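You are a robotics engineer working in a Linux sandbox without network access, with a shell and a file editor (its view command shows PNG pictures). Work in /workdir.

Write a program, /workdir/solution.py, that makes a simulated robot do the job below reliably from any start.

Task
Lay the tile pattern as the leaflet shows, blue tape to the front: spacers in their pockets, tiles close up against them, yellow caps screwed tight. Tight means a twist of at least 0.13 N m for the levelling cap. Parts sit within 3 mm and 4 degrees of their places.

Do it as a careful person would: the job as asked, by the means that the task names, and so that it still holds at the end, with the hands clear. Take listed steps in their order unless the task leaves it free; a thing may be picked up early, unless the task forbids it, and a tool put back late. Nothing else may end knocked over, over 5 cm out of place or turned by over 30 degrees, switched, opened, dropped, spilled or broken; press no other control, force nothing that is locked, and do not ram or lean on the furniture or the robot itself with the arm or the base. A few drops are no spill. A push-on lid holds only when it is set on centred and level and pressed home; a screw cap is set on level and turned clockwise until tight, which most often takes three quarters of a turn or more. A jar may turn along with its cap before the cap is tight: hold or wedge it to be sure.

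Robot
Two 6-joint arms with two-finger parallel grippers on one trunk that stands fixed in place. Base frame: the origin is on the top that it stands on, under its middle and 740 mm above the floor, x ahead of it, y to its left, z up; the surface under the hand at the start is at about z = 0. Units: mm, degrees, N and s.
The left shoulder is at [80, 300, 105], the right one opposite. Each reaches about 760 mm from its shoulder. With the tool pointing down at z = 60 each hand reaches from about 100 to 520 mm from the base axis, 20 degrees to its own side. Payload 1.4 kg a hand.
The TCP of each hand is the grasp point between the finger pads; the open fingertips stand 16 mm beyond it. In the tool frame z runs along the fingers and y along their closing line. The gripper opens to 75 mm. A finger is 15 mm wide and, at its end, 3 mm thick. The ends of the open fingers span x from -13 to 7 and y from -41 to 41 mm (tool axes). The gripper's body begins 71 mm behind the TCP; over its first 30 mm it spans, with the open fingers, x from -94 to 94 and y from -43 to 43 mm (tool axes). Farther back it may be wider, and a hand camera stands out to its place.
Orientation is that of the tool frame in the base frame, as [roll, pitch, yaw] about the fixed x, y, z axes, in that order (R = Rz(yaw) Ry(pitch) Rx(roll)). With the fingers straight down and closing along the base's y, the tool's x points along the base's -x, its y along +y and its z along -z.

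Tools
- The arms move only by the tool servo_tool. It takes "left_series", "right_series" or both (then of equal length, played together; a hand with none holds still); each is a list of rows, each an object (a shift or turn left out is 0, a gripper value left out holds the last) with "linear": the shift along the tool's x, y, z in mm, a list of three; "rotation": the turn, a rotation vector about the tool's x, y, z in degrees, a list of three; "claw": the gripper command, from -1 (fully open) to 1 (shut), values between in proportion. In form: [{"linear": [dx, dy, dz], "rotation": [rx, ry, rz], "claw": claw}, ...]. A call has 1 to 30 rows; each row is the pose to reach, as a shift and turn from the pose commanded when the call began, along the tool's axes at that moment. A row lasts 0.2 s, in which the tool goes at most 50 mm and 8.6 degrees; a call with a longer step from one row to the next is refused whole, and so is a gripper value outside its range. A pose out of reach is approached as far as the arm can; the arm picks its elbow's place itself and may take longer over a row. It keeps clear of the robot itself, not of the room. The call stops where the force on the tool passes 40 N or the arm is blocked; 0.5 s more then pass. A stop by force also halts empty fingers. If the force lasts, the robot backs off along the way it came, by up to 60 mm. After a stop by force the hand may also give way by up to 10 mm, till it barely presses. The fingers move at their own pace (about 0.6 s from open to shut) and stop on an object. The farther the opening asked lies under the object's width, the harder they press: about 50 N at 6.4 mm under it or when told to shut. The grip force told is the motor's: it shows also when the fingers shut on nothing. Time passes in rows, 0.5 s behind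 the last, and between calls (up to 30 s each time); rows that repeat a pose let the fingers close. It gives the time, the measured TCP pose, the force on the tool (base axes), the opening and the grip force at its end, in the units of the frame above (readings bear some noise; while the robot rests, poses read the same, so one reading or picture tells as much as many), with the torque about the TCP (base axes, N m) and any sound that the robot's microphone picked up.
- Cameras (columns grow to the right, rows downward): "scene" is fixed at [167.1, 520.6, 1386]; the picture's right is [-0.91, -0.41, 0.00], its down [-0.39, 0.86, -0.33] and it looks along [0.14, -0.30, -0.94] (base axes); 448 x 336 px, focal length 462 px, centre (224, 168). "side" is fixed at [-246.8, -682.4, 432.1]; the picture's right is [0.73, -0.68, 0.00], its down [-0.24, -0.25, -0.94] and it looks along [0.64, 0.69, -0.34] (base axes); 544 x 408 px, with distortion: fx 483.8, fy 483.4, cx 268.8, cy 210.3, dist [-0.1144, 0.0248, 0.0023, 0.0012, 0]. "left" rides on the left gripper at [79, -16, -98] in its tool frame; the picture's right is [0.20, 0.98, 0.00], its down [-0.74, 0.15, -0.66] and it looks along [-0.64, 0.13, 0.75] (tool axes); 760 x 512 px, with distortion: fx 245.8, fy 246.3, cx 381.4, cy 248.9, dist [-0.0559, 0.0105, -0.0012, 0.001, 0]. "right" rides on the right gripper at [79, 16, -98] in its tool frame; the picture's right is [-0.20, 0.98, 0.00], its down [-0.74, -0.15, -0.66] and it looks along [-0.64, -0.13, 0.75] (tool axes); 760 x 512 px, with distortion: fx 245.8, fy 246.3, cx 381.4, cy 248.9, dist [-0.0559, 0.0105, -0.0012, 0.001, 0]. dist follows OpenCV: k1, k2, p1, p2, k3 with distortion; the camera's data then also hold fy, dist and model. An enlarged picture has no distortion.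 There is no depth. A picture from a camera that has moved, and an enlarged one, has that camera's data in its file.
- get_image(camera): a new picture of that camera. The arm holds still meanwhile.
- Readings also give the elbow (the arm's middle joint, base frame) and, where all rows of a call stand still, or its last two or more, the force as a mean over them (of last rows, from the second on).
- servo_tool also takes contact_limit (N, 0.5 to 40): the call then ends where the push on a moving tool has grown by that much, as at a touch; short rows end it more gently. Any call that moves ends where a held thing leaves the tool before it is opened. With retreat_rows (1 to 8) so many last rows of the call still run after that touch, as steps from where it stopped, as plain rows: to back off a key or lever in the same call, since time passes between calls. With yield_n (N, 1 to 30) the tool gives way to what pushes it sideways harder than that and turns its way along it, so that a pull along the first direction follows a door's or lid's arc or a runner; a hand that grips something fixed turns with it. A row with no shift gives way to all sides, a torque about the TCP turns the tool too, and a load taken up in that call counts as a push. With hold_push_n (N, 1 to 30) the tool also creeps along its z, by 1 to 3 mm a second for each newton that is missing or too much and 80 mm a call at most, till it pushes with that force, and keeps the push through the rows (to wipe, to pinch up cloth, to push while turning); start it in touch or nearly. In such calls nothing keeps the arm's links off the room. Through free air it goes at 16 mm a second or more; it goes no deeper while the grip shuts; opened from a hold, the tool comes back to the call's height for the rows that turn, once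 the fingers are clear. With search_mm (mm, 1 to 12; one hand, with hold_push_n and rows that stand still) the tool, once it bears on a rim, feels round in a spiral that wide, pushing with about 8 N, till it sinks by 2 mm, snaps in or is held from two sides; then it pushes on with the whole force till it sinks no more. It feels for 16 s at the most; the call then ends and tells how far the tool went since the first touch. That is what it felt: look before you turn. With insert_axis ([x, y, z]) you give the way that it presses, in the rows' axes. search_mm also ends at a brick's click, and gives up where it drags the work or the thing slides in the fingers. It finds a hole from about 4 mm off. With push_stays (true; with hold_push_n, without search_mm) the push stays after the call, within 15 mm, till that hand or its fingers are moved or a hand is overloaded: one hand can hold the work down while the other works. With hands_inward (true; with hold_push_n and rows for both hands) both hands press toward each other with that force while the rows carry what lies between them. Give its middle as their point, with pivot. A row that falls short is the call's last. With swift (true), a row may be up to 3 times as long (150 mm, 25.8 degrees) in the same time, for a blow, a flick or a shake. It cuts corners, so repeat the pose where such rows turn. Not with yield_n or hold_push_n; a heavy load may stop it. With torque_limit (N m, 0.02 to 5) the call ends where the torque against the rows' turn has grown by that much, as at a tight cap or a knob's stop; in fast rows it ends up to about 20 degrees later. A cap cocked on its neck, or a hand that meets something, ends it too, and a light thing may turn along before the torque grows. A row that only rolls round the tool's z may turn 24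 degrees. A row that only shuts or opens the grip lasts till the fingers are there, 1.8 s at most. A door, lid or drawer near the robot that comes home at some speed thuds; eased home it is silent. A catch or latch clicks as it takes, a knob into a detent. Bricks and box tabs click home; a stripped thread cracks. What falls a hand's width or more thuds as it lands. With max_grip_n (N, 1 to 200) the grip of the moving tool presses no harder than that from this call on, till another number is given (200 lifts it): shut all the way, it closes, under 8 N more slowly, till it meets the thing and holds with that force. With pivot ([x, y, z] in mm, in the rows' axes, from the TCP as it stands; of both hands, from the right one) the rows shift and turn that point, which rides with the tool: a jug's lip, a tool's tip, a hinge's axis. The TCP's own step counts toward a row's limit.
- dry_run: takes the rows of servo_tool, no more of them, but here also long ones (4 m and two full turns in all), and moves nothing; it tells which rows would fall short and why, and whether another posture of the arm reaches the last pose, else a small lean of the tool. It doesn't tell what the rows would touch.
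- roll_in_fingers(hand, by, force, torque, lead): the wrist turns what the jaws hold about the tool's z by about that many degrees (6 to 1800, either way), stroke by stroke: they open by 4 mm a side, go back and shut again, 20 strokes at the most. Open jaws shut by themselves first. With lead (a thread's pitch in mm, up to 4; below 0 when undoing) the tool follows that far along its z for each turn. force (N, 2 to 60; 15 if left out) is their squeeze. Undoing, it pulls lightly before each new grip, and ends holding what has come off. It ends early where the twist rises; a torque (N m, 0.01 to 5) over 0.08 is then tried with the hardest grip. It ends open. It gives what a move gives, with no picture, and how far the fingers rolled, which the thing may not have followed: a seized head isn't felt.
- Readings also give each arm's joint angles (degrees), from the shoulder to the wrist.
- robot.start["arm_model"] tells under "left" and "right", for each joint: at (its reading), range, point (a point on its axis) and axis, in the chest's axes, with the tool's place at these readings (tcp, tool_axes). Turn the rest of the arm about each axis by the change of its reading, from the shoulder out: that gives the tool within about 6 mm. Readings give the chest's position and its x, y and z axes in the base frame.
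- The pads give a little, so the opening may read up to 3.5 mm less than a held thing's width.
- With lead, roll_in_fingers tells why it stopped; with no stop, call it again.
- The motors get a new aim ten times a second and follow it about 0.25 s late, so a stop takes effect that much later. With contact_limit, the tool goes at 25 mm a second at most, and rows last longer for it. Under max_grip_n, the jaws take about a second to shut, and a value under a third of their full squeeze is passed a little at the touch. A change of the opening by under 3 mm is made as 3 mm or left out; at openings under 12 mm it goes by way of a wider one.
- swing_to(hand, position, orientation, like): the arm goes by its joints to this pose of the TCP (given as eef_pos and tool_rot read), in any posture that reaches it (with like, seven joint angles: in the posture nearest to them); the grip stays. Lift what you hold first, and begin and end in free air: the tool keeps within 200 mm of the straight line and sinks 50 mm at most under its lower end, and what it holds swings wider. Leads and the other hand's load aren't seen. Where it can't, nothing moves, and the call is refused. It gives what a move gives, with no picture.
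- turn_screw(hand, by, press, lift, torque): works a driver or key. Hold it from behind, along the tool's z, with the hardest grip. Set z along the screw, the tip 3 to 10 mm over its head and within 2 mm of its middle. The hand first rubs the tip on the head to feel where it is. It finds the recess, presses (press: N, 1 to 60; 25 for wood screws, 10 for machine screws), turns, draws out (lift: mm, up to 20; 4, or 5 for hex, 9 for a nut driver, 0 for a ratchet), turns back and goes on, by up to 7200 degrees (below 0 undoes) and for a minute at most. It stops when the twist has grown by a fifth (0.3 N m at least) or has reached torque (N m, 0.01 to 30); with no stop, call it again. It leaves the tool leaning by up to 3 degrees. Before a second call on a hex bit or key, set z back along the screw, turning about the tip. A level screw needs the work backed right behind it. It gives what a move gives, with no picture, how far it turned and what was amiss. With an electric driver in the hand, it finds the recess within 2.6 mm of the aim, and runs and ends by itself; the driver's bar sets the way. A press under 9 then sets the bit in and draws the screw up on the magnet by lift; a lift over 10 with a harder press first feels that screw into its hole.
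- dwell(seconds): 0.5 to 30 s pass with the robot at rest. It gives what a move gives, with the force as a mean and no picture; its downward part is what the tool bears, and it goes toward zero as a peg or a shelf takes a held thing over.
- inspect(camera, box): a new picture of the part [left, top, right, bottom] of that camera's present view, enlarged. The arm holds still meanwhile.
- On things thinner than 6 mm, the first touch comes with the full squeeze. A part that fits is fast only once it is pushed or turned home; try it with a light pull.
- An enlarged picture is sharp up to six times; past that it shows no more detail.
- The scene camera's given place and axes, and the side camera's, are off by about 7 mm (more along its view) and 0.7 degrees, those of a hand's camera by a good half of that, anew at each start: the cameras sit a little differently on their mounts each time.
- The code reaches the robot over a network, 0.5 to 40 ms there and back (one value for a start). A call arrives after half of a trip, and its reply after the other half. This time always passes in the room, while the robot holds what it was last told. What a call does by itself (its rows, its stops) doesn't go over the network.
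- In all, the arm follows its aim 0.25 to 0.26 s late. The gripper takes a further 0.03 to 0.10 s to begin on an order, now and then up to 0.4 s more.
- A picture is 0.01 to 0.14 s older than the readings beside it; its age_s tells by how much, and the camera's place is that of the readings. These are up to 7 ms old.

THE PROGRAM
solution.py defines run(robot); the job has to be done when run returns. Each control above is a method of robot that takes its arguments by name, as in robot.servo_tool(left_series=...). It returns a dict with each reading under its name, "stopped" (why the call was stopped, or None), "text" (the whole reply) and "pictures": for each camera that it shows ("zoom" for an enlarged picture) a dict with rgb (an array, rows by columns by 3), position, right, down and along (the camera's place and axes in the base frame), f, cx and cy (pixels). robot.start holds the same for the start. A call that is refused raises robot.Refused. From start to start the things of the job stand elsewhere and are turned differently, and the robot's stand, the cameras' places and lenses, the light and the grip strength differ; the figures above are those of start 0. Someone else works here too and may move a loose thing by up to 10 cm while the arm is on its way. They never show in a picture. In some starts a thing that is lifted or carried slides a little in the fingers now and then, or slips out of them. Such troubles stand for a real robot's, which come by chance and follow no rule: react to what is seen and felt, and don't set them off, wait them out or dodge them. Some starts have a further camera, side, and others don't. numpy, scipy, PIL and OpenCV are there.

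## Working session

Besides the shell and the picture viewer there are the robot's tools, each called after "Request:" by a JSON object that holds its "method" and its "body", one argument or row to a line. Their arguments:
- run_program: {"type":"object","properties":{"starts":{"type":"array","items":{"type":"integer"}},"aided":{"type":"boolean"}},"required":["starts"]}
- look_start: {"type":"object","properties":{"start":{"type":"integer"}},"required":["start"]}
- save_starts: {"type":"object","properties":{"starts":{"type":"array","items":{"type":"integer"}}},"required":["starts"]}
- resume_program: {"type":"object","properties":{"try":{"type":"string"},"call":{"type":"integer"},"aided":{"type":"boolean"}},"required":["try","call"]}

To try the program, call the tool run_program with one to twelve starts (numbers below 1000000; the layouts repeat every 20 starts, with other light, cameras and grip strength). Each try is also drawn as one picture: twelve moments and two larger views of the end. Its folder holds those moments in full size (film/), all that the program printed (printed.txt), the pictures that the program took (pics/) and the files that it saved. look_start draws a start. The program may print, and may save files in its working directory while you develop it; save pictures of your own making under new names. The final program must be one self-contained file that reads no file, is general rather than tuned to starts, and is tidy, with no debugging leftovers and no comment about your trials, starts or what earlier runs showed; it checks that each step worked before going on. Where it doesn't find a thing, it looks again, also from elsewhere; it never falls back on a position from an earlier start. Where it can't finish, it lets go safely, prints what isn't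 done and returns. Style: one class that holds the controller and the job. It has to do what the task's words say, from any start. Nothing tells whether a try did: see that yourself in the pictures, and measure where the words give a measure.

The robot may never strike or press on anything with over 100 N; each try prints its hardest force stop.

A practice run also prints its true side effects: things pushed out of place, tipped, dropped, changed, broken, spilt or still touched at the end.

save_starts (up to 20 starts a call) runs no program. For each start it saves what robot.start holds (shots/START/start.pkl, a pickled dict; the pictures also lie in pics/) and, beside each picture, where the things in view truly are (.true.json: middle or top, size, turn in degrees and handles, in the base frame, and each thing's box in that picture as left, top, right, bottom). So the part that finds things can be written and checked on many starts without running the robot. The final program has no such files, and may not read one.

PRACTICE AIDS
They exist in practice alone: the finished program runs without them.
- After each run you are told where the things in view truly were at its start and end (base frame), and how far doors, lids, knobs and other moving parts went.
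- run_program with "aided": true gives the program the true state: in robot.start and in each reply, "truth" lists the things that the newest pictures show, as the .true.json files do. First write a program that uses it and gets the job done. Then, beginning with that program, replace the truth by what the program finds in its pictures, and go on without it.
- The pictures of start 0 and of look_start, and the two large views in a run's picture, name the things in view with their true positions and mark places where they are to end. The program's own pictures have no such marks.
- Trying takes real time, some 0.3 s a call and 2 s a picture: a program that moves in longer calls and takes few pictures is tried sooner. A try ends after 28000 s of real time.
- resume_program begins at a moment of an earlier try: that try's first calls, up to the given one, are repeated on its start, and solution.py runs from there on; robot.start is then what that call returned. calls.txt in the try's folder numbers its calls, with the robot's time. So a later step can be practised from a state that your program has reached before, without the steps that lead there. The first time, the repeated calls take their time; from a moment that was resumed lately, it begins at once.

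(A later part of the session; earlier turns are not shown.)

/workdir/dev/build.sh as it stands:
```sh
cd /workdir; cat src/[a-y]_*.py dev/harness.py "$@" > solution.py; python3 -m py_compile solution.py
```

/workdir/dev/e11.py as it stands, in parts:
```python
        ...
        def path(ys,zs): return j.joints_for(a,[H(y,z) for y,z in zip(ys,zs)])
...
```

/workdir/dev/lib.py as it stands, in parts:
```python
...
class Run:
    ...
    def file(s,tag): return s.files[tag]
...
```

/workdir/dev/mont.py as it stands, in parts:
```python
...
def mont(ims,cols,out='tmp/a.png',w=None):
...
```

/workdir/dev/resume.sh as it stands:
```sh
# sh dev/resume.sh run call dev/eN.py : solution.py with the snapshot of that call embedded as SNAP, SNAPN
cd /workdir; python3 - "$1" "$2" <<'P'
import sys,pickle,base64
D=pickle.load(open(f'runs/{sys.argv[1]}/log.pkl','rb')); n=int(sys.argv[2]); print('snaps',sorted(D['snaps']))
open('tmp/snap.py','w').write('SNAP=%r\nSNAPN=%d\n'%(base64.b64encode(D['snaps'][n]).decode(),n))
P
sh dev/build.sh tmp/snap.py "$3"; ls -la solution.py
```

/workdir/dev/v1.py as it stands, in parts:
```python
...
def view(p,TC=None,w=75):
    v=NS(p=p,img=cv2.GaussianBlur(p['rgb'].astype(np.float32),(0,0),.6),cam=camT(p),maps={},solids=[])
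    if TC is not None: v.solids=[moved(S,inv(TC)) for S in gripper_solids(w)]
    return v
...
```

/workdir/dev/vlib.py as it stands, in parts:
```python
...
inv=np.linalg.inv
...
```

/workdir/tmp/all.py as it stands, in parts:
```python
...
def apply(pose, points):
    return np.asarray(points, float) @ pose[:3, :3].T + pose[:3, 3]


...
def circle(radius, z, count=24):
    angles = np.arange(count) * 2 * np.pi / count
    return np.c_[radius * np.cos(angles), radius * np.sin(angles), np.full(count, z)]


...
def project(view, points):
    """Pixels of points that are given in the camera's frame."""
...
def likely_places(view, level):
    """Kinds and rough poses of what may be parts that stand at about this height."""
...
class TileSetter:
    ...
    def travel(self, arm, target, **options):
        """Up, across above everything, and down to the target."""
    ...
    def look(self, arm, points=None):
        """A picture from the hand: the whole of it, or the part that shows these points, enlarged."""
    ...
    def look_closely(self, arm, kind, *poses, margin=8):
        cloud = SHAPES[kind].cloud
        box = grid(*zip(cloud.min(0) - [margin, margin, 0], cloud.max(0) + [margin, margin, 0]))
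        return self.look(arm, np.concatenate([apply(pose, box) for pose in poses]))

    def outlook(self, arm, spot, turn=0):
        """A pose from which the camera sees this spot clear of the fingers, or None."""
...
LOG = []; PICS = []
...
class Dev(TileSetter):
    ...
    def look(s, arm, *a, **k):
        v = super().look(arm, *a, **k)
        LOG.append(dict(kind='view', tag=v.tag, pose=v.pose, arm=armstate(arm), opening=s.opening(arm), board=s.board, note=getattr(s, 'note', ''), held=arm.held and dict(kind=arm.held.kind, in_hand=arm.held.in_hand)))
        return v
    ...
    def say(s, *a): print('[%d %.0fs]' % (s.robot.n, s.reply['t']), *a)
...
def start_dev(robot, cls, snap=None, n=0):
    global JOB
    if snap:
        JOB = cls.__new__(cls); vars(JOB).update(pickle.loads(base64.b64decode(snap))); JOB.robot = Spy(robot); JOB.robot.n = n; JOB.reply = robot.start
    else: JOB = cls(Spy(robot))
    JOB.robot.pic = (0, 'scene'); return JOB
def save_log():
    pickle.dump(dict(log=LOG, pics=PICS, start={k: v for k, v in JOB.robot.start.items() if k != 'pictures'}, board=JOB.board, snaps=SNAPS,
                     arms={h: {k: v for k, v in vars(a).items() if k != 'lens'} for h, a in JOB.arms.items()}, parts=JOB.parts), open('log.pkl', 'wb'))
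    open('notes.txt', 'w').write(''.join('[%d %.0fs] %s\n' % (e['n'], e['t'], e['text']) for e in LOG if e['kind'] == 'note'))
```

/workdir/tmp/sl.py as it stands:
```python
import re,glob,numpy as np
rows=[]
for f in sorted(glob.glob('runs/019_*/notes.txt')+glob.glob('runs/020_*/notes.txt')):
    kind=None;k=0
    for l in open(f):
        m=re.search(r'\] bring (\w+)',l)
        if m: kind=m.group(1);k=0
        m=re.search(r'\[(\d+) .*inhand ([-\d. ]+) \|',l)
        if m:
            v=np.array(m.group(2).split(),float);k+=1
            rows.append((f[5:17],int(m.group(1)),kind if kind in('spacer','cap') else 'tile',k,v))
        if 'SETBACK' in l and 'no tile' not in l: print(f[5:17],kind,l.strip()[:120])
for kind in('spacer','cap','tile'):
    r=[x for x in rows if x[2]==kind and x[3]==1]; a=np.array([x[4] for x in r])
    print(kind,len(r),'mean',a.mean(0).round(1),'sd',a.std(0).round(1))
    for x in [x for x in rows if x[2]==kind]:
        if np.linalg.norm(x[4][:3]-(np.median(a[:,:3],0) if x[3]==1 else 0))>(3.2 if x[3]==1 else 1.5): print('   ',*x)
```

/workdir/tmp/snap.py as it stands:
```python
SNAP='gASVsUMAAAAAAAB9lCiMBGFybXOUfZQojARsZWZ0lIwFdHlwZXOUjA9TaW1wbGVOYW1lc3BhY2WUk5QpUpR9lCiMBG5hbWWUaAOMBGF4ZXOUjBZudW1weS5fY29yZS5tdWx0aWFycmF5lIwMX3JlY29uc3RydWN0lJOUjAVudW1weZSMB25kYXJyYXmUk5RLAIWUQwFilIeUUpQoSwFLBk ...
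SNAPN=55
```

Request:
{"method": "run_program", "body": {
  "starts": [305,307,310,313,314,315]
}}

```text
start 305: the program ran to its end; ended at 1331 s after 713 calls; force stops 0; side effects: none; picture: runs/022_start305/film.png
truly, at the start (base frame, mm): backer board middle [370.0, 40.0, 23.0], turned -90.0 degrees; glazed tile middle [370.0, 425.0, 23.0], turned -90.0 degrees; glazed tile middle [265.0, 295.0, 23.0], turned -90.0 degrees; glazed tile middle [370.0, -215.0, 23.0], turned -90.0 degrees; glazed tile middle [475.0, 295.0, 23.0], turned -90.0 degrees; glazed tile middle [475.0, -215.0, 23.0], turned -90.0 degrees; glazed tile middle [265.0, 425.0, 23.0], turned -90.0 degrees; glazed tile middle [265.0, -215.0, 23.0], turned -90.0 degrees; glazed tile middle [370.0, 295.0, 23.0], turned -90.0 degrees; glazed tile middle [475.0, 425.0, 23.0], turned -90.0 degrees; levelling spacer middle [250.0, -310.0, 32.0], turned -90.0 degrees; levelling spacer middle [330.0, -310.0, 32.0], turned -90.0 degrees; levelling spacer middle [410.0, -310.0, 32.0], turned -90.0 degrees; levelling spacer middle [490.0, -310.0, 32.0], turned -90.0 degrees; levelling cap middle [235.0, -391.0, 24.0], turned -148.0 degrees; levelling cap middle [330.0, -372.0, 24.0], turned -90.0 degrees
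truly, at the end (base frame, mm): backer board middle [370.0, 40.0, 23.0], turned -90.0 degrees; glazed tile middle [425.0, 39.0, 29.0], turned 90.0 degrees; glazed tile middle [425.0, 144.0, 29.0], turned 91.0 degrees; glazed tile middle [316.0, -64.0, 29.0], turned 90.0 degrees; glazed tile middle [370.0, 144.0, 29.0], turned 90.0 degrees; glazed tile middle [424.0, -65.0, 29.0], turned 90.0 degrees; glazed tile middle [371.0, -64.0, 29.0], turned 91.0 degrees; glazed tile middle [316.0, 40.0, 29.0], turned 90.0 degrees; glazed tile middle [317.0, 144.0, 29.0], turned 90.0 degrees; glazed tile middle [370.0, 40.0, 29.0], turned 91.0 degrees; levelling spacer middle [397.0, -12.0, 41.0], turned 178.0 degrees; levelling spacer middle [343.0, -12.0, 41.0], turned 178.0 degrees; levelling spacer middle [343.0, 92.0, 41.0], turned 179.0 degrees; levelling spacer middle [397.0, 92.0, 41.0], turned -91.0 degrees; levelling cap middle [397.0, -12.0, 46.0], turned 132.0 degrees; levelling cap middle [343.0, -12.0, 46.0], turned -172.0 degrees
All parts are home and the caps are tight.
[713 1331s] end

start 307: the program ran to its end; ended at 1280 s after 683 calls; force stops 0; side effects: none; picture: runs/022_start307/film.png
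truly, at the start (base frame, mm): backer board middle [370.0, 40.0, 23.0], turned -90.0 degrees; glazed tile middle [370.0, 425.0, 23.0], turned -90.0 degrees; glazed tile middle [265.0, 295.0, 23.0], turned -90.0 degrees; glazed tile middle [370.0, -215.0, 23.0], turned -90.0 degrees; glazed tile middle [475.0, 295.0, 23.0], turned -90.0 degrees; glazed tile middle [475.0, -215.0, 23.0], turned -90.0 degrees; glazed tile middle [265.0, 425.0, 23.0], turned -90.0 degrees; glazed tile middle [265.0, -215.0, 23.0], turned -90.0 degrees; glazed tile middle [370.0, 295.0, 23.0], turned -90.0 degrees; glazed tile middle [475.0, 425.0, 23.0], turned -90.0 degrees; levelling spacer middle [250.0, -310.0, 32.0], turned -90.0 degrees; levelling spacer middle [330.0, -310.0, 32.0], turned -90.0 degrees; levelling spacer middle [410.0, -310.0, 32.0], turned -90.0 degrees; levelling spacer middle [509.0, -315.0, 32.0], turned 74.0 degrees; levelling cap middle [250.0, -372.0, 24.0], turned -90.0 degrees; levelling cap middle [313.0, -371.0, 24.0], turned -135.0 degrees
truly, at the end (base frame, mm): backer board middle [370.0, 40.0, 23.0], turned -90.0 degrees; glazed tile middle [370.0, -64.0, 29.0], turned 91.0 degrees; glazed tile middle [425.0, 144.0, 29.0], turned 90.0 degrees; glazed tile middle [316.0, -64.0, 29.0], turned 90.0 degrees; glazed tile middle [371.0, 144.0, 29.0], turned 90.0 degrees; glazed tile middle [425.0, -64.0, 29.0], turned 90.0 degrees; glazed tile middle [316.0, 144.0, 29.0], turned 90.0 degrees; glazed tile middle [316.0, 40.0, 29.0], turned 90.0 degrees; glazed tile middle [425.0, 39.0, 29.0], turned 90.0 degrees; glazed tile middle [370.0, 39.0, 29.0], turned 90.0 degrees; levelling spacer middle [343.0, -12.0, 41.0], turned 179.0 degrees; levelling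 spacer middle [397.0, -12.0, 41.0], turned 179.0 degrees; levelling spacer middle [397.0, 92.0, 41.0], turned -92.0 degrees; levelling spacer middle [343.0, 92.0, 41.0], turned 90.0 degrees; levelling cap middle [397.0, -12.0, 46.0], turned 177.0 degrees; levelling cap middle [397.0, 92.0, 46.0], turned 147.0 degrees
[77 152s] SETBACK the spacer is not where it was
All parts are home and the caps are tight.
[683 1280s] end

start 310: the program ran to its end; ended at 1300 s after 692 calls; force stops 0; side effects: none; picture: runs/022_start310/film.png
truly, at the start (base frame, mm): backer board middle [370.0, -10.0, 23.0], turned -90.0 degrees; glazed tile middle [370.0, 375.0, 23.0], turned -90.0 degrees; glazed tile middle [265.0, 245.0, 23.0], turned -90.0 degrees; glazed tile middle [370.0, -265.0, 23.0], turned -90.0 degrees; glazed tile middle [475.0, 245.0, 23.0], turned -90.0 degrees; glazed tile middle [475.0, -265.0, 23.0], turned -90.0 degrees; glazed tile middle [265.0, 375.0, 23.0], turned -90.0 degrees; glazed tile middle [265.0, -265.0, 23.0], turned -90.0 degrees; glazed tile middle [370.0, 245.0, 23.0], turned -90.0 degrees; glazed tile middle [475.0, 375.0, 23.0], turned -90.0 degrees; levelling spacer middle [233.0, -369.0, 32.0], turned 121.0 degrees; levelling spacer middle [330.0, -360.0, 32.0], turned -90.0 degrees; levelling spacer middle [410.0, -360.0, 32.0], turned -90.0 degrees; levelling spacer middle [490.0, -360.0, 32.0], turned -90.0 degrees; levelling cap middle [250.0, -422.0, 24.0], turned -90.0 degrees; levelling cap middle [321.0, -440.0, 24.0], turned 45.0 degrees
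truly, at the end (base frame, mm): backer board middle [370.0, -10.0, 23.0], turned -90.0 degrees; glazed tile middle [370.0, -114.0, 29.0], turned 91.0 degrees; glazed tile middle [424.0, 94.0, 29.0], turned 90.0 degrees; glazed tile middle [316.0, -114.0, 29.0], turned 90.0 degrees; glazed tile middle [370.0, 94.0, 29.0], turned 90.0 degrees; glazed tile middle [424.0, -114.0, 29.0], turned 90.0 degrees; glazed tile middle [316.0, 94.0, 29.0], turned 90.0 degrees; glazed tile middle [316.0, -10.0, 29.0], turned 90.0 degrees; glazed tile middle [425.0, -11.0, 29.0], turned 90.0 degrees; glazed tile middle [370.0, -10.0, 29.0], turned 91.0 degrees; levelling spacer middle [397.0, -62.0, 41.0], turned -1.0 degrees; levelling spacer middle [343.0, -62.0, 41.0], turned 179.0 degrees; levelling spacer middle [343.0, 42.0, 41.0], turned 178.0 degrees; levelling spacer middle [397.0, 42.0, 41.0], turned 178.0 degrees; levelling cap middle [397.0, -62.0, 46.0], turned -171.0 degrees; levelling cap middle [343.0, -62.0, 46.0], turned -39.0 degrees
[92 181s] SETBACK the spacer is not where it was
All parts are home and the caps are tight.
[692 1300s] end

start 313: the program ran to its end; ended at 1217 s after 669 calls; force stops 0; side effects: none; picture: runs/022_start313/film.png
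truly, at the start (base frame, mm): backer board middle [289.0, -45.0, 23.0], turned 10.0 degrees; glazed tile middle [320.0, 375.0, 23.0], turned -90.0 degrees; glazed tile middle [215.0, 245.0, 23.0], turned -90.0 degrees; glazed tile middle [320.0, -265.0, 23.0], turned -90.0 degrees; glazed tile middle [425.0, 245.0, 23.0], turned -90.0 degrees; glazed tile middle [425.0, -265.0, 23.0], turned -90.0 degrees; glazed tile middle [215.0, 375.0, 23.0], turned -90.0 degrees; glazed tile middle [215.0, -265.0, 23.0], turned -90.0 degrees; glazed tile middle [320.0, 245.0, 23.0], turned -90.0 degrees; glazed tile middle [425.0, 375.0, 23.0], turned -90.0 degrees; levelling spacer middle [200.0, -360.0, 32.0], turned -90.0 degrees; levelling spacer middle [280.0, -360.0, 32.0], turned -90.0 degrees; levelling spacer middle [360.0, -360.0, 32.0], turned -90.0 degrees; levelling spacer middle [454.0, -363.0, 32.0], turned 8.0 degrees; levelling cap middle [184.0, -429.0, 24.0], turned 152.0 degrees; levelling cap middle [280.0, -422.0, 24.0], turned -90.0 degrees
truly, at the end (base frame, mm): backer board middle [289.0, -45.0, 23.0], turned 10.0 degrees; glazed tile middle [392.0, -28.0, 29.0], turned -170.0 degrees; glazed tile middle [298.0, -99.0, 29.0], turned -170.0 degrees; glazed tile middle [401.0, -82.0, 29.0], turned -171.0 degrees; glazed tile middle [178.0, -9.0, 29.0], turned -170.0 degrees; glazed tile middle [288.0, -46.0, 29.0], turned -171.0 degrees; glazed tile middle [195.0, -116.0, 29.0], turned -170.0 degrees; glazed tile middle [186.0, -62.0, 29.0], turned -170.0 degrees; glazed tile middle [280.0, 9.0, 29.0], turned -170.0 degrees; glazed tile middle [383.0, 25.0, 29.0], turned -170.0 degrees; levelling spacer middle [336.0, -10.0, 41.0], turned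 -81.0 degrees; levelling spacer middle [345.0, -63.0, 41.0], turned -80.0 degrees; levelling spacer middle [242.0, -80.0, 41.0], turned -81.0 degrees; levelling spacer middle [233.0, -27.0, 41.0], turned 9.0 degrees; levelling cap middle [336.0, -10.0, 46.0], turned 170.0 degrees; levelling cap middle [345.0, -63.0, 46.0], turned -71.0 degrees
   STOP 95 stopped in row 17 (right hand): the held thing left the tool; the commanded pose is now the measured one
[95 193s] SETBACK stopped in row 17 (right hand): the held thing left the tool; the commanded pose is now th
All parts are home and the caps are tight.
[669 1217s] end

start 314: the program ran to its end; ended at 1267 s after 675 calls; force stops 0; side effects: none; picture: runs/022_start314/film.png
truly, at the start (base frame, mm): backer board middle [370.0, 40.0, 23.0], turned -90.0 degrees; glazed tile middle [370.0, 425.0, 23.0], turned -90.0 degrees; glazed tile middle [265.0, 295.0, 23.0], turned -90.0 degrees; glazed tile middle [370.0, -215.0, 23.0], turned -90.0 degrees; glazed tile middle [475.0, 295.0, 23.0], turned -90.0 degrees; glazed tile middle [475.0, -215.0, 23.0], turned -90.0 degrees; glazed tile middle [265.0, 425.0, 23.0], turned -90.0 degrees; glazed tile middle [265.0, -215.0, 23.0], turned -90.0 degrees; glazed tile middle [370.0, 295.0, 23.0], turned -90.0 degrees; glazed tile middle [475.0, 425.0, 23.0], turned -90.0 degrees; levelling spacer middle [250.0, -310.0, 32.0], turned -90.0 degrees; levelling spacer middle [330.0, -310.0, 32.0], turned -90.0 degrees; levelling spacer middle [410.0, -310.0, 32.0], turned -90.0 degrees; levelling spacer middle [490.0, -310.0, 32.0], turned -90.0 degrees; levelling cap middle [264.0, -390.0, 24.0], turned 67.0 degrees; levelling cap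 middle [330.0, -372.0, 24.0], turned -90.0 degrees
truly, at the end (base frame, mm): backer board middle [370.0, 40.0, 23.0], turned -90.0 degrees; glazed tile middle [425.0, 40.0, 29.0], turned 90.0 degrees; glazed tile middle [425.0, 144.0, 29.0], turned 90.0 degrees; glazed tile middle [316.0, -64.0, 29.0], turned 91.0 degrees; glazed tile middle [371.0, 145.0, 29.0], turned 90.0 degrees; glazed tile middle [424.0, -64.0, 29.0], turned 90.0 degrees; glazed tile middle [370.0, -64.0, 29.0], turned 91.0 degrees; glazed tile middle [316.0, 40.0, 29.0], turned 90.0 degrees; glazed tile middle [316.0, 145.0, 29.0], turned 90.0 degrees; glazed tile middle [370.0, 40.0, 29.0], turned 90.0 degrees; levelling spacer middle [397.0, -12.0, 41.0], turned 179.0 degrees; levelling spacer middle [343.0, -12.0, 41.0], turned 178.0 degrees; levelling spacer middle [397.0, 92.0, 41.0], turned -92.0 degrees; levelling spacer middle [343.0, 92.0, 41.0], turned 178.0 degrees; levelling cap middle [397.0, -12.0, 46.0], turned -20.0 degrees; levelling cap middle [343.0, -12.0, 46.0], turned -177.0 degrees
All parts are home and the caps are tight.
[675 1267s] end

start 315: the program ran to its end; ended at 1403 s after 754 calls; force stops 0; side effects: none; picture: runs/022_start315/film.png
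truly, at the start (base frame, mm): backer board middle [370.0, 90.0, 23.0], turned -90.0 degrees; glazed tile middle [370.0, 475.0, 23.0], turned -90.0 degrees; glazed tile middle [265.0, 345.0, 23.0], turned -90.0 degrees; glazed tile middle [370.0, -165.0, 23.0], turned -90.0 degrees; glazed tile middle [475.0, 345.0, 23.0], turned -90.0 degrees; glazed tile middle [475.0, -165.0, 23.0], turned -90.0 degrees; glazed tile middle [265.0, 475.0, 23.0], turned -90.0 degrees; glazed tile middle [265.0, -165.0, 23.0], turned -90.0 degrees; glazed tile middle [370.0, 345.0, 23.0], turned -90.0 degrees; glazed tile middle [475.0, 475.0, 23.0], turned -90.0 degrees; levelling spacer middle [266.0, -251.0, 32.0], turned -44.0 degrees; levelling spacer middle [330.0, -260.0, 32.0], turned -90.0 degrees; levelling spacer middle [410.0, -260.0, 32.0], turned -90.0 degrees; levelling spacer middle [490.0, -260.0, 32.0], turned -90.0 degrees; levelling cap middle [250.0, -322.0, 24.0], turned -90.0 degrees; levelling cap middle [330.0, -322.0, 24.0], turned -90.0 degrees
truly, at the end (base frame, mm): backer board middle [370.0, 90.0, 23.0], turned -90.0 degrees; glazed tile middle [371.0, -14.0, 29.0], turned 92.0 degrees; glazed tile middle [425.0, 194.0, 29.0], turned 90.0 degrees; glazed tile middle [316.0, -14.0, 29.0], turned 90.0 degrees; glazed tile middle [371.0, 194.0, 29.0], turned 90.0 degrees; glazed tile middle [424.0, -15.0, 29.0], turned -90.0 degrees; glazed tile middle [425.0, 90.0, 29.0], turned 90.0 degrees; glazed tile middle [316.0, 90.0, 29.0], turned -89.0 degrees; glazed tile middle [317.0, 194.0, 29.0], turned 89.0 degrees; glazed tile middle [370.0, 90.0, 29.0], turned 90.0 degrees; levelling spacer middle [397.0, 38.0, 41.0], turned -92.0 degrees;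 levelling spacer middle [343.0, 38.0, 41.0], turned 178.0 degrees; levelling spacer middle [343.0, 142.0, 41.0], turned 179.0 degrees; levelling cap middle [397.0, 38.0, 46.0], turned -156.0 degrees; levelling cap middle [343.0, 38.0, 46.0], turned -175.0 degrees; levelling cap middle [397.0, 142.0, 46.0], turned -175.0 degrees
[138 260s] SETBACK the spacer does not sit in its place
[676 1246s] SETBACK the cap is not where it was
All parts are home and the caps are tight.
[754 1403s] end
```

```bash
cd /workdir; grep "^\[\(9[0-9]\|10[0-9]\|11[0-2]\) " runs/022_start313/notes.txt | cut -c1-170; echo; grep "^\[\(12[3-9]\|1[345][0-9]\|67[0-9]\|68[0-9]\) " runs/022_start315/notes.txt | cut -c1-190; python3 tmp/sl.py >/dev/null; sed -i "s/glob.glob('runs\/019_\*\/notes.txt')+glob.glob('runs\/020_\*\/notes.txt')/glob.glob('runs\/'+__import__('sys').argv[1]+'\/notes.txt')/" tmp/sl.py; python3 tmp/sl.py '022_*'; grep -c survey runs/022_*/notes.txt; grep -h "lower.*calls [2-9]\|lower.*calls 1[0-9]" runs/022_*/notes.txt | cut -c1-100
```

```text
[93 188s]   aim x4 -1.1 -0.6 -0.2 0.3 -0.3 -0.1
[94 189s]   took; seen off -0.2 -1.1 -2.2 -0.6 0.0 -1.1 width 6.0
[95 193s] SETBACK stopped in row 17 (right hand): the held thing left the tool; the commanded pose is now the measured one
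[97 195s] survey 260.2 -54.0 0 17 missing []
[97 195s] bring spacer 296.3 -96.1 left cost 2 lean 0 to -52.0 27.0 -4.0 
[101 209s]   aim x1 -0.5 1.3 0.2 -0.2 -0.3 0.1
[102 210s]   took; seen off -1.3 -1.3 2.8 -0.2 -0.1 -0.7 width 6.0
[105 214s]   sight q 0.78 0.78 inhand 0.1 -0.3 -0.3 -0.1 -0.1 0.0 | board 0.7 -0.5 0.7 0.2 -0.1 0.1 | off -0.7 -1.3 8.2 0.2 0.1 -0.0 | F 1.0 -0.6 0.6
[106 216s]   aim x1 0.1 0.3 0.9 -0.3 -0.3 0.1
[107 218s]   lower (7, -4, 6.4) calls 1 0.9 0.0 0.6 -0.2 -0.0 -0.2 F 1.5 -1.8 5.3
[111 220s]   check q 0.76 0.73 -51.9 27.1 -3.7 -0.1 0.1 -0.3
[111 220s]   done 0.1 0.1 -0.0 -0.2 0.0
[111 220s] bring spacer 286.3 -356.6 right cost 2 lean 0 to 52.0 -27.0 -4.0 

[125 242s]   aim x1 1.1 -0.6 -0.4 -0.2 0.1 -0.3
[126 243s]   took; seen off 1.8 -3.4 -2.6 -0.3 0.0 -1.1 width 6.5
[129 249s]   sight q 0.72 0.72 inhand -0.1 0.4 0.1 0.1 0.1 -0.0 | board -1.5 -1.1 1.1 -0.2 0.2 0.2 | off 1.5 -2.2 8.8 -0.4 -0.0 -0.2 | F 2.0 3.1 0.7
[133 256s]   aim x4 -0.8 -0.3 -3.1 0.1 -0.4 0.0
[134 258s]   lower (7, -4, 6.4) calls 1 1.1 0.2 2.2 0.3 -0.3 -0.1 F -3.8 -4.4 -0.6
[138 260s]   check q 0.62 0.74 -52.0 -24.3 -1.7 8.9 -8.9 90.6
[138 260s] SETBACK the spacer does not sit in its place
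[139 263s] bring spacer 345.6 153.8 left cost 2 lean 0 to -52.0 -27.0 -4.0 
[143 273s]   aim x1 0.8 1.0 1.2 -0.1 0.3 0.0
[144 274s]   took; seen off 1.6 -1.3 0.9 -0.0 -0.2 -0.1 width 6.1
[147 280s]   sight q 0.63 0.74 inhand 0.8 -0.1 1.4 0.2 -1.8 4.0 | board 1.1 1.8 0.9 0.5 0.0 -0.1 | off 0.2 -2.9 11.8 -0.6 -1.7 4.1 | F 0.8 -1.0 1.1
[148 283s]   aim x1 0.4 -0.1 0.6 0.0 0.0 -0.2
[149 284s]   lower (7, -4, 6.4) calls 1 -1.0 0.2 0.6 -0.0 0.1 0.2 F 1.3 -0.6 5.3
[153 287s]   check q 0.60 0.68 -52.8 -26.8 -3.3 -0.2 0.0 0.1
[153 287s]   done -0.4 0.1 0.0 0.0 0.0
[153 287s] bring green 471.7 352.3 left cost 0 lean 0 to -104.0 0.0 0.0 
[157 300s]   aim x1 -0.5 0.1 -0.3 0.1 -0.3 -0.1
[158 301s]   took; seen off 6.8 -0.1 -0.6 -0.7 0.2 1.2 width 49.3
[673 1234s]   check q 0.48 0.79 52.3 -27.2 8.7 -0.0 -0.1 -0.3
[673 1234s]   done 0.1 -0.1 0.0 0.0 0.0
[673 1234s] bring cap 267.6 -316.6 right cost 18 lean 16 to 52.0 27.0 19.1 
[676 1246s] SETBACK the cap is not where it was
[679 1253s] survey 267.6 -316.6 0 17 missing []
[679 1253s] bring cap 341.4 -260.8 right cost 20 lean 16 to 52.0 27.0 19.1 
[682 1263s]   aim x1 0.2 -0.6 -0.1 -0.2 0.3 -0.2
[683 1264s]   took; seen off 1.0 1.0 -0.4 -0.2 0.2 0.0 width 23.5
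[686 1270s]   sight q 0.91 0.91 inhand -0.5 1.0 -0.3 0.0 0.1 -0.0 | board 0.5 2.0 -2.1 0.3 -0.2 -0.2 | off -0.4 -3.6 24.6 -0.5 -0.4 0.3 | F -1.3 -1.1 -0.5
[687 1274s]   aim x1 0.4 0.6 -0.7 -0.1 -0.2 -0.5
[688 1275s]   lower (21, 10, 4.5) calls 1 0.9 -0.1 11.0 0.1 -0.0 0.4 F 1.4 0.5 0.0
[689 1276s]   lower (10, -4, 6.4) calls 1 -0.0 -0.2 0.2 0.3 0.2 0.2 F 1.4 0.3 1.4
022_start307 spacer [77 152s] SETBACK the spacer is not where it was
022_start310 spacer [92 181s] SETBACK the spacer is not where it was
022_start313 spacer [95 193s] SETBACK stopped in row 17 (right hand): the held thing left the tool; the commanded pose is now the measured o
022_start315 spacer [138 260s] SETBACK the spacer does not sit in its place
022_start315 cap [676 1246s] SETBACK the cap is not where it was
spacer 26 mean [ 0.2  0.2 -0.   0.2  0.   0. ] sd [0.4 0.4 0.4 0.2 0.4 0.9]
cap 27 mean [-0.1  0.   0.1  0.2  0.2  0. ] sd [0.5 0.5 0.4 0.7 0.2 0. ]
tile 54 mean [ 0.1 -0.1 -0.   0.2 -0.   0. ] sd [0.5 0.1 0.8 0.3 0.5 0.1]
    022_start314 250 tile 1 [ 0.4 -0.  -3.5  0.5 -1.6 -0.1]
runs/022_start305/notes.txt:15
runs/022_start307/notes.txt:13
runs/022_start310/notes.txt:14
runs/022_start313/notes.txt:15
runs/022_start314/notes.txt:12
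runs/022_start315/notes.txt:13
[132 255s]   lower (7, -4, 6.4) calls 9 -1.2 -0.1 0.5 0.2 -0.2 -0.2 F -0.3 -1.6 -0.1
[97 184s]   lower (7, -4, 6.4) calls 9 -0.3 0.2 0.4 0.0 0.3 0.4 F 0.6 1.2 3.5
[259 492s]   lower (13, -4, 6.4) calls 3 -0.7 1.1 2.0 0.3 -0.1 0.4 F 1.8 -2.1 3.0
[136 263s]   lower (7, -4, 6.4) calls 3 -0.5 -0.7 -0.2 0.1 0.2 -0.2 F 2.6 1.5 2.9
[73 146s]   lower (7, -4, 6.4) calls 3 -0.9 -1.0 0.1 -0.2 0.1 0.1 F 2.6 0.7 4.3
[124 230s]   lower (7, -4, 6.4) calls 11 -0.3 0.0 0.2 0.4 -0.4 0.1 F 1.1 2.2 0.7
```

View /workdir/runs/022_start313/film.png

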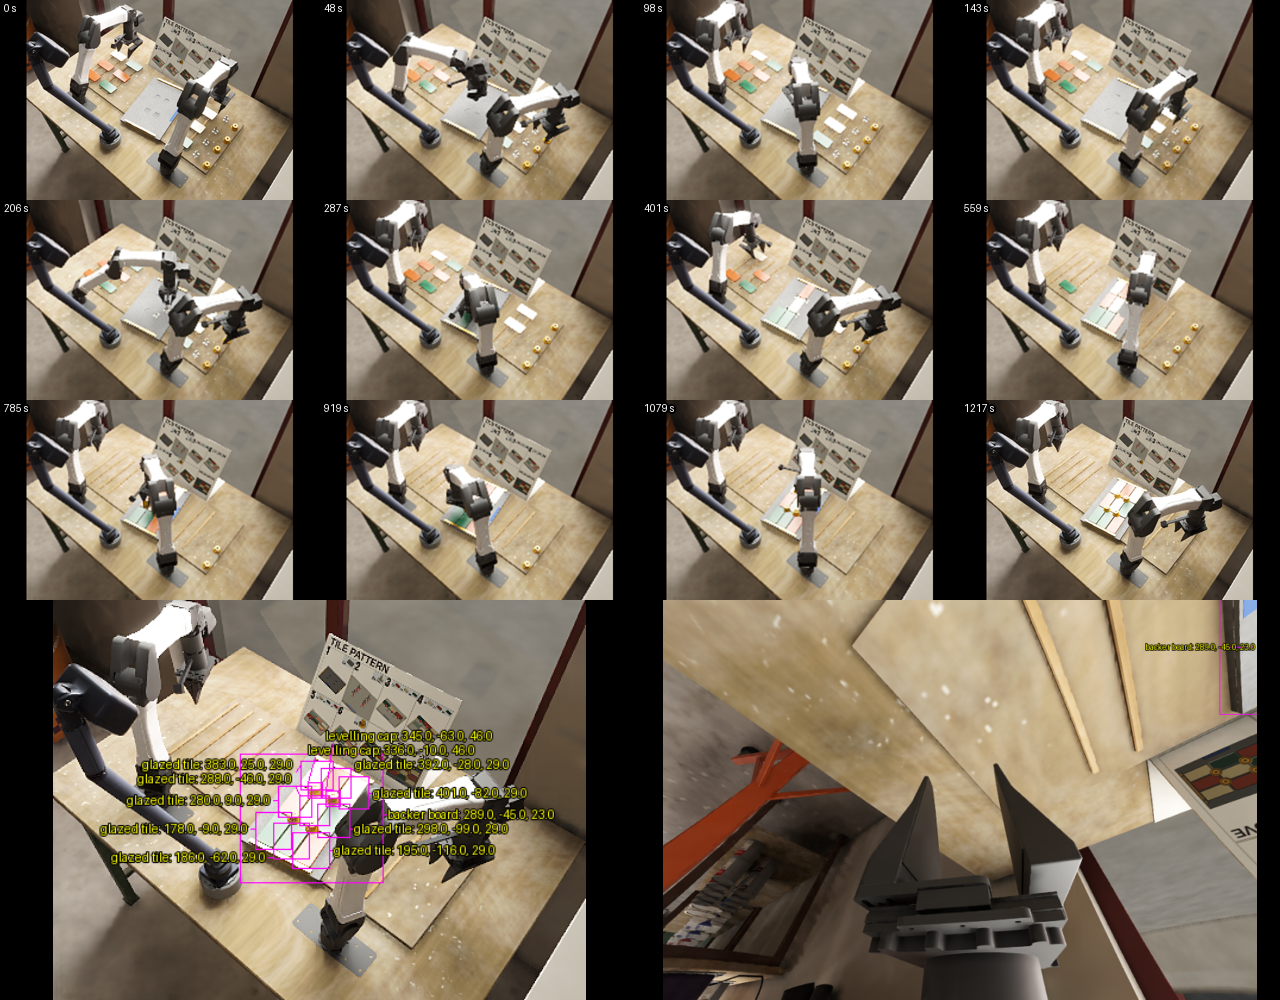

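```bash
cd /workdir; cat > dev/e9.py <<'E'
def run(robot):
    j=start_dev(robot,Dev,SNAP,SNAPN)
    try:
        for spot,turn in (((300,-120),0),((420,-120),30),((330,-230),-40),((450,-280),0),((260,-330),30),((360,-60),-50),((400,-200),60)):
            arm=j.arms['right']; pose=j.outlook(arm,np.array(spot,float),turn)
            if pose is None: continue
            j.travel(arm,pose,opening=75); view=j.look(arm); LOG.append(dict(kind='truth',tag=view.tag,truth=j.robot.last.get('truth')))
            C=likely_places(view,j.level-12)
            for kind in('cap','spacer'):
                for rank,(k,p) in enumerate([c for c in C if c[0]==kind][:5]):
                    v=j.look_closely(arm,kind,p,margin=25); LOG.append(dict(kind='cand',tag=v.tag,whole=view.tag,what=kind,rank=rank,pose=p))
        j.say('end')
    except Exception: print(traceback.format_exc()[-900:])
    finally: save_log()
E
sh dev/resume.sh 021_start5 189 dev/e9.py; python3 - <<'E'
import pickle
for s in (2,7): print(sorted(pickle.load(open(f'/workdir/runs/021_start{s}/log.pkl','rb'))['snaps']))
D=pickle.load(open(f'/workdir/runs/021_start2/log.pkl','rb')); print(D['arms']['right']['limits'])
E
```

```text
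snaps [64, 72, 80, 90, 98, 106, 114, 122, 130, 138, 146, 157, 165, 173, 181, 189]
-rw-r--r-- 1 agent agent 121246 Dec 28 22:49 solution.py
[60, 68, 77, 86, 94, 102, 110, 118, 126, 135, 143, 152, 160, 168, 176, 184, 189]
[62, 70, 79, 87, 95, 103, 111, 119, 127, 135, 143, 151, 159, 169, 177, 185, 193]
[[-148.  173.]
 [ -88.  118.]
 [   2.  175.]
 [ -88.   88.]
 [   2.  178.]
 [-118.  118.]]
```

Request:
{"method": "resume_program", "body": {
  "try": "021_start5",
  "call": 189
}}

```text
start 5: the program ran to its end; ended at 386 s after 77 calls; force stops 0; side effects: none; picture: runs/023_start5/film.png
truly, at the start (base frame, mm): backer board middle [370.0, 40.0, 23.0], turned -90.0 degrees; glazed tile middle [370.0, 425.0, 23.0], turned -90.0 degrees; glazed tile middle [265.0, 295.0, 23.0], turned -90.0 degrees; glazed tile middle [370.0, -215.0, 23.0], turned -90.0 degrees; glazed tile middle [475.0, 295.0, 23.0], turned -90.0 degrees; glazed tile middle [475.0, -215.0, 23.0], turned -90.0 degrees; glazed tile middle [265.0, 425.0, 23.0], turned -90.0 degrees; glazed tile middle [265.0, -215.0, 23.0], turned -90.0 degrees; glazed tile middle [370.0, 295.0, 23.0], turned -90.0 degrees; glazed tile middle [475.0, 425.0, 23.0], turned -90.0 degrees; levelling spacer middle [250.0, -310.0, 32.0], turned -90.0 degrees; levelling spacer middle [330.0, -310.0, 32.0], turned -90.0 degrees; levelling spacer middle [410.0, -310.0, 32.0], turned -90.0 degrees; levelling spacer middle [490.0, -310.0, 32.0], turned -90.0 degrees; levelling cap middle [235.0, -391.0, 24.0], turned -148.0 degrees; levelling cap middle [330.0, -372.0, 24.0], turned -90.0 degrees
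truly, at the end (base frame, mm): backer board middle [370.0, 40.0, 23.0], turned -90.0 degrees; glazed tile middle [370.0, 425.0, 23.0], turned -90.0 degrees; glazed tile middle [265.0, 295.0, 23.0], turned -90.0 degrees; glazed tile middle [370.0, -215.0, 23.0], turned -90.0 degrees; glazed tile middle [475.0, 295.0, 23.0], turned -90.0 degrees; glazed tile middle [475.0, -215.0, 23.0], turned -90.0 degrees; glazed tile middle [265.0, 425.0, 23.0], turned -90.0 degrees; glazed tile middle [265.0, -215.0, 23.0], turned -90.0 degrees; glazed tile middle [370.0, 295.0, 23.0], turned -90.0 degrees; glazed tile middle [475.0, 425.0, 23.0], turned -90.0 degrees; levelling spacer middle [262.0, -284.0, 32.0], turned -100.0 degrees; levelling spacer middle [271.0, -150.0, 21.0], turned -97.0 degrees; levelling spacer middle [406.0, -291.0, 32.0], turned -95.0 degrees; levelling spacer middle [548.0, -313.0, 15.0], turned -104.0 degrees; levelling cap middle [333.0, -334.0, 26.0], turned -23.0 degrees; levelling cap middle [337.0, -95.0, 39.0], turned 140.0 degrees
[266 385s] end
```

```bash
cd /workdir; sh dev/resume.sh 021_start2 189 dev/e9.py
```

```text
snaps [60, 68, 77, 86, 94, 102, 110, 118, 126, 135, 143, 152, 160, 168, 176, 184, 189]
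-rw-r--r-- 1 agent agent 122386 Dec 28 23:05 solution.py
```

Request:
{"method": "resume_program", "body": {
  "try": "021_start2",
  "call": 189
}}

```text
start 2: the program ran to its end; ended at 409 s after 78 calls; force stops 0; side effects: none; picture: runs/024_start2/film.png
truly, at the start (base frame, mm): backer board middle [370.0, 40.0, 23.0], turned -90.0 degrees; glazed tile middle [370.0, 425.0, 23.0], turned -90.0 degrees; glazed tile middle [265.0, 295.0, 23.0], turned -90.0 degrees; glazed tile middle [370.0, -215.0, 23.0], turned -90.0 degrees; glazed tile middle [475.0, 295.0, 23.0], turned -90.0 degrees; glazed tile middle [475.0, -215.0, 23.0], turned -90.0 degrees; glazed tile middle [265.0, 425.0, 23.0], turned -90.0 degrees; glazed tile middle [265.0, -215.0, 23.0], turned -90.0 degrees; glazed tile middle [370.0, 295.0, 23.0], turned -90.0 degrees; glazed tile middle [475.0, 425.0, 23.0], turned -90.0 degrees; levelling spacer middle [250.0, -310.0, 32.0], turned -90.0 degrees; levelling spacer middle [330.0, -310.0, 32.0], turned -90.0 degrees; levelling spacer middle [393.0, -293.0, 32.0], turned -109.0 degrees; levelling spacer middle [490.0, -310.0, 32.0], turned -90.0 degrees; levelling cap middle [250.0, -372.0, 24.0], turned -90.0 degrees; levelling cap middle [330.0, -372.0, 24.0], turned -90.0 degrees
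truly, at the end (base frame, mm): backer board middle [370.0, 40.0, 23.0], turned -90.0 degrees; glazed tile middle [370.0, 425.0, 23.0], turned -90.0 degrees; glazed tile middle [265.0, 295.0, 23.0], turned -90.0 degrees; glazed tile middle [370.0, -215.0, 23.0], turned -90.0 degrees; glazed tile middle [475.0, 295.0, 23.0], turned -90.0 degrees; glazed tile middle [475.0, -215.0, 23.0], turned -90.0 degrees; glazed tile middle [265.0, 425.0, 23.0], turned -90.0 degrees; glazed tile middle [265.0, -215.0, 23.0], turned -90.0 degrees; glazed tile middle [370.0, 295.0, 23.0], turned -90.0 degrees; glazed tile middle [475.0, 425.0, 23.0], turned -90.0 degrees; levelling spacer middle [286.0, -151.0, 21.0], turned -82.0 degrees; levelling spacer middle [314.0, -285.0, 32.0], turned -86.0 degrees; levelling spacer middle [346.0, -34.0, 45.0], turned -176.0 degrees; levelling spacer middle [463.0, -148.0, 32.0], turned 38.0 degrees; levelling cap middle [410.0, -95.0, 39.0], turned -97.0 degrees; levelling cap middle [335.0, -79.0, 37.0], turned -168.0 degrees
[267 408s] end
```

```bash
cd /workdir; sh dev/resume.sh 021_start7 193 dev/e9.py
```

```text
snaps [62, 70, 79, 87, 95, 103, 111, 119, 127, 135, 143, 151, 159, 169, 177, 185, 193]
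-rw-r--r-- 1 agent agent 122450 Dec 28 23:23 solution.py
```

Request:
{"method": "resume_program", "body": {
  "try": "021_start7",
  "call": 193
}}

```text
start 7: the program ran to its end; ended at 381 s after 76 calls; force stops 0; side effects: none; picture: runs/025_start7/film.png
truly, at the start (base frame, mm): backer board middle [370.0, 40.0, 23.0], turned -90.0 degrees; glazed tile middle [370.0, 425.0, 23.0], turned -90.0 degrees; glazed tile middle [265.0, 295.0, 23.0], turned -90.0 degrees; glazed tile middle [370.0, -215.0, 23.0], turned -90.0 degrees; glazed tile middle [475.0, 295.0, 23.0], turned -90.0 degrees; glazed tile middle [475.0, -215.0, 23.0], turned -90.0 degrees; glazed tile middle [265.0, 425.0, 23.0], turned -90.0 degrees; glazed tile middle [265.0, -215.0, 23.0], turned -90.0 degrees; glazed tile middle [370.0, 295.0, 23.0], turned -90.0 degrees; glazed tile middle [475.0, 425.0, 23.0], turned -90.0 degrees; levelling spacer middle [250.0, -310.0, 32.0], turned -90.0 degrees; levelling spacer middle [330.0, -310.0, 32.0], turned -90.0 degrees; levelling spacer middle [410.0, -310.0, 32.0], turned -90.0 degrees; levelling spacer middle [509.0, -315.0, 32.0], turned 74.0 degrees; levelling cap middle [250.0, -372.0, 24.0], turned -90.0 degrees; levelling cap middle [313.0, -371.0, 24.0], turned -135.0 degrees
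truly, at the end (base frame, mm): backer board middle [370.0, 40.0, 23.0], turned -90.0 degrees; glazed tile middle [370.0, 425.0, 23.0], turned -90.0 degrees; glazed tile middle [265.0, 295.0, 23.0], turned -90.0 degrees; glazed tile middle [370.0, -215.0, 23.0], turned -90.0 degrees; glazed tile middle [475.0, 295.0, 23.0], turned -90.0 degrees; glazed tile middle [475.0, -215.0, 23.0], turned -90.0 degrees; glazed tile middle [265.0, 425.0, 23.0], turned -90.0 degrees; glazed tile middle [265.0, -215.0, 23.0], turned -90.0 degrees; glazed tile middle [370.0, 295.0, 23.0], turned -90.0 degrees; glazed tile middle [475.0, 425.0, 23.0], turned -90.0 degrees; levelling spacer middle [188.0, -364.0, 14.0], turned -140.0 degrees; levelling spacer middle [295.0, -225.0, 30.0], turned -103.0 degrees; levelling spacer middle [384.0, -213.0, 47.0], turned -101.0 degrees; levelling spacer middle [490.0, -280.0, 32.0], turned 60.0 degrees; levelling cap middle [305.0, -203.0, 26.0], turned 61.0 degrees; levelling cap middle [276.0, -246.0, 39.0], turned -11.0 degrees
[269 380s] end
```

```bash
cd /workdir; cat > tmp/t.py <<'E'
import sys; sys.path.insert(0,'dev')
from lib import *
ims=[]
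r=Run('023_start5'); C=[e for e in r.log if e['kind']=='cand']
for e in C[:40]:
    v=r.view(e['tag']); im=cv2.imread(r.file(e['tag'])); u=project(v,apply(inv(v.pose),e['pose'][:3,3]+[0,0,12])); cv2.circle(im,tuple(u.astype(int)),6,(255,0,255),2)
    cv2.putText(im,'%d %s %d'%(e['tag'][0],e['what'],e['rank']),(5,50),0,1.8,(255,0,0),3); ims.append(im)
print(len(C)); mont(ims,8,w=240)
E
python3 tmp/t.py
```

```text
63
```

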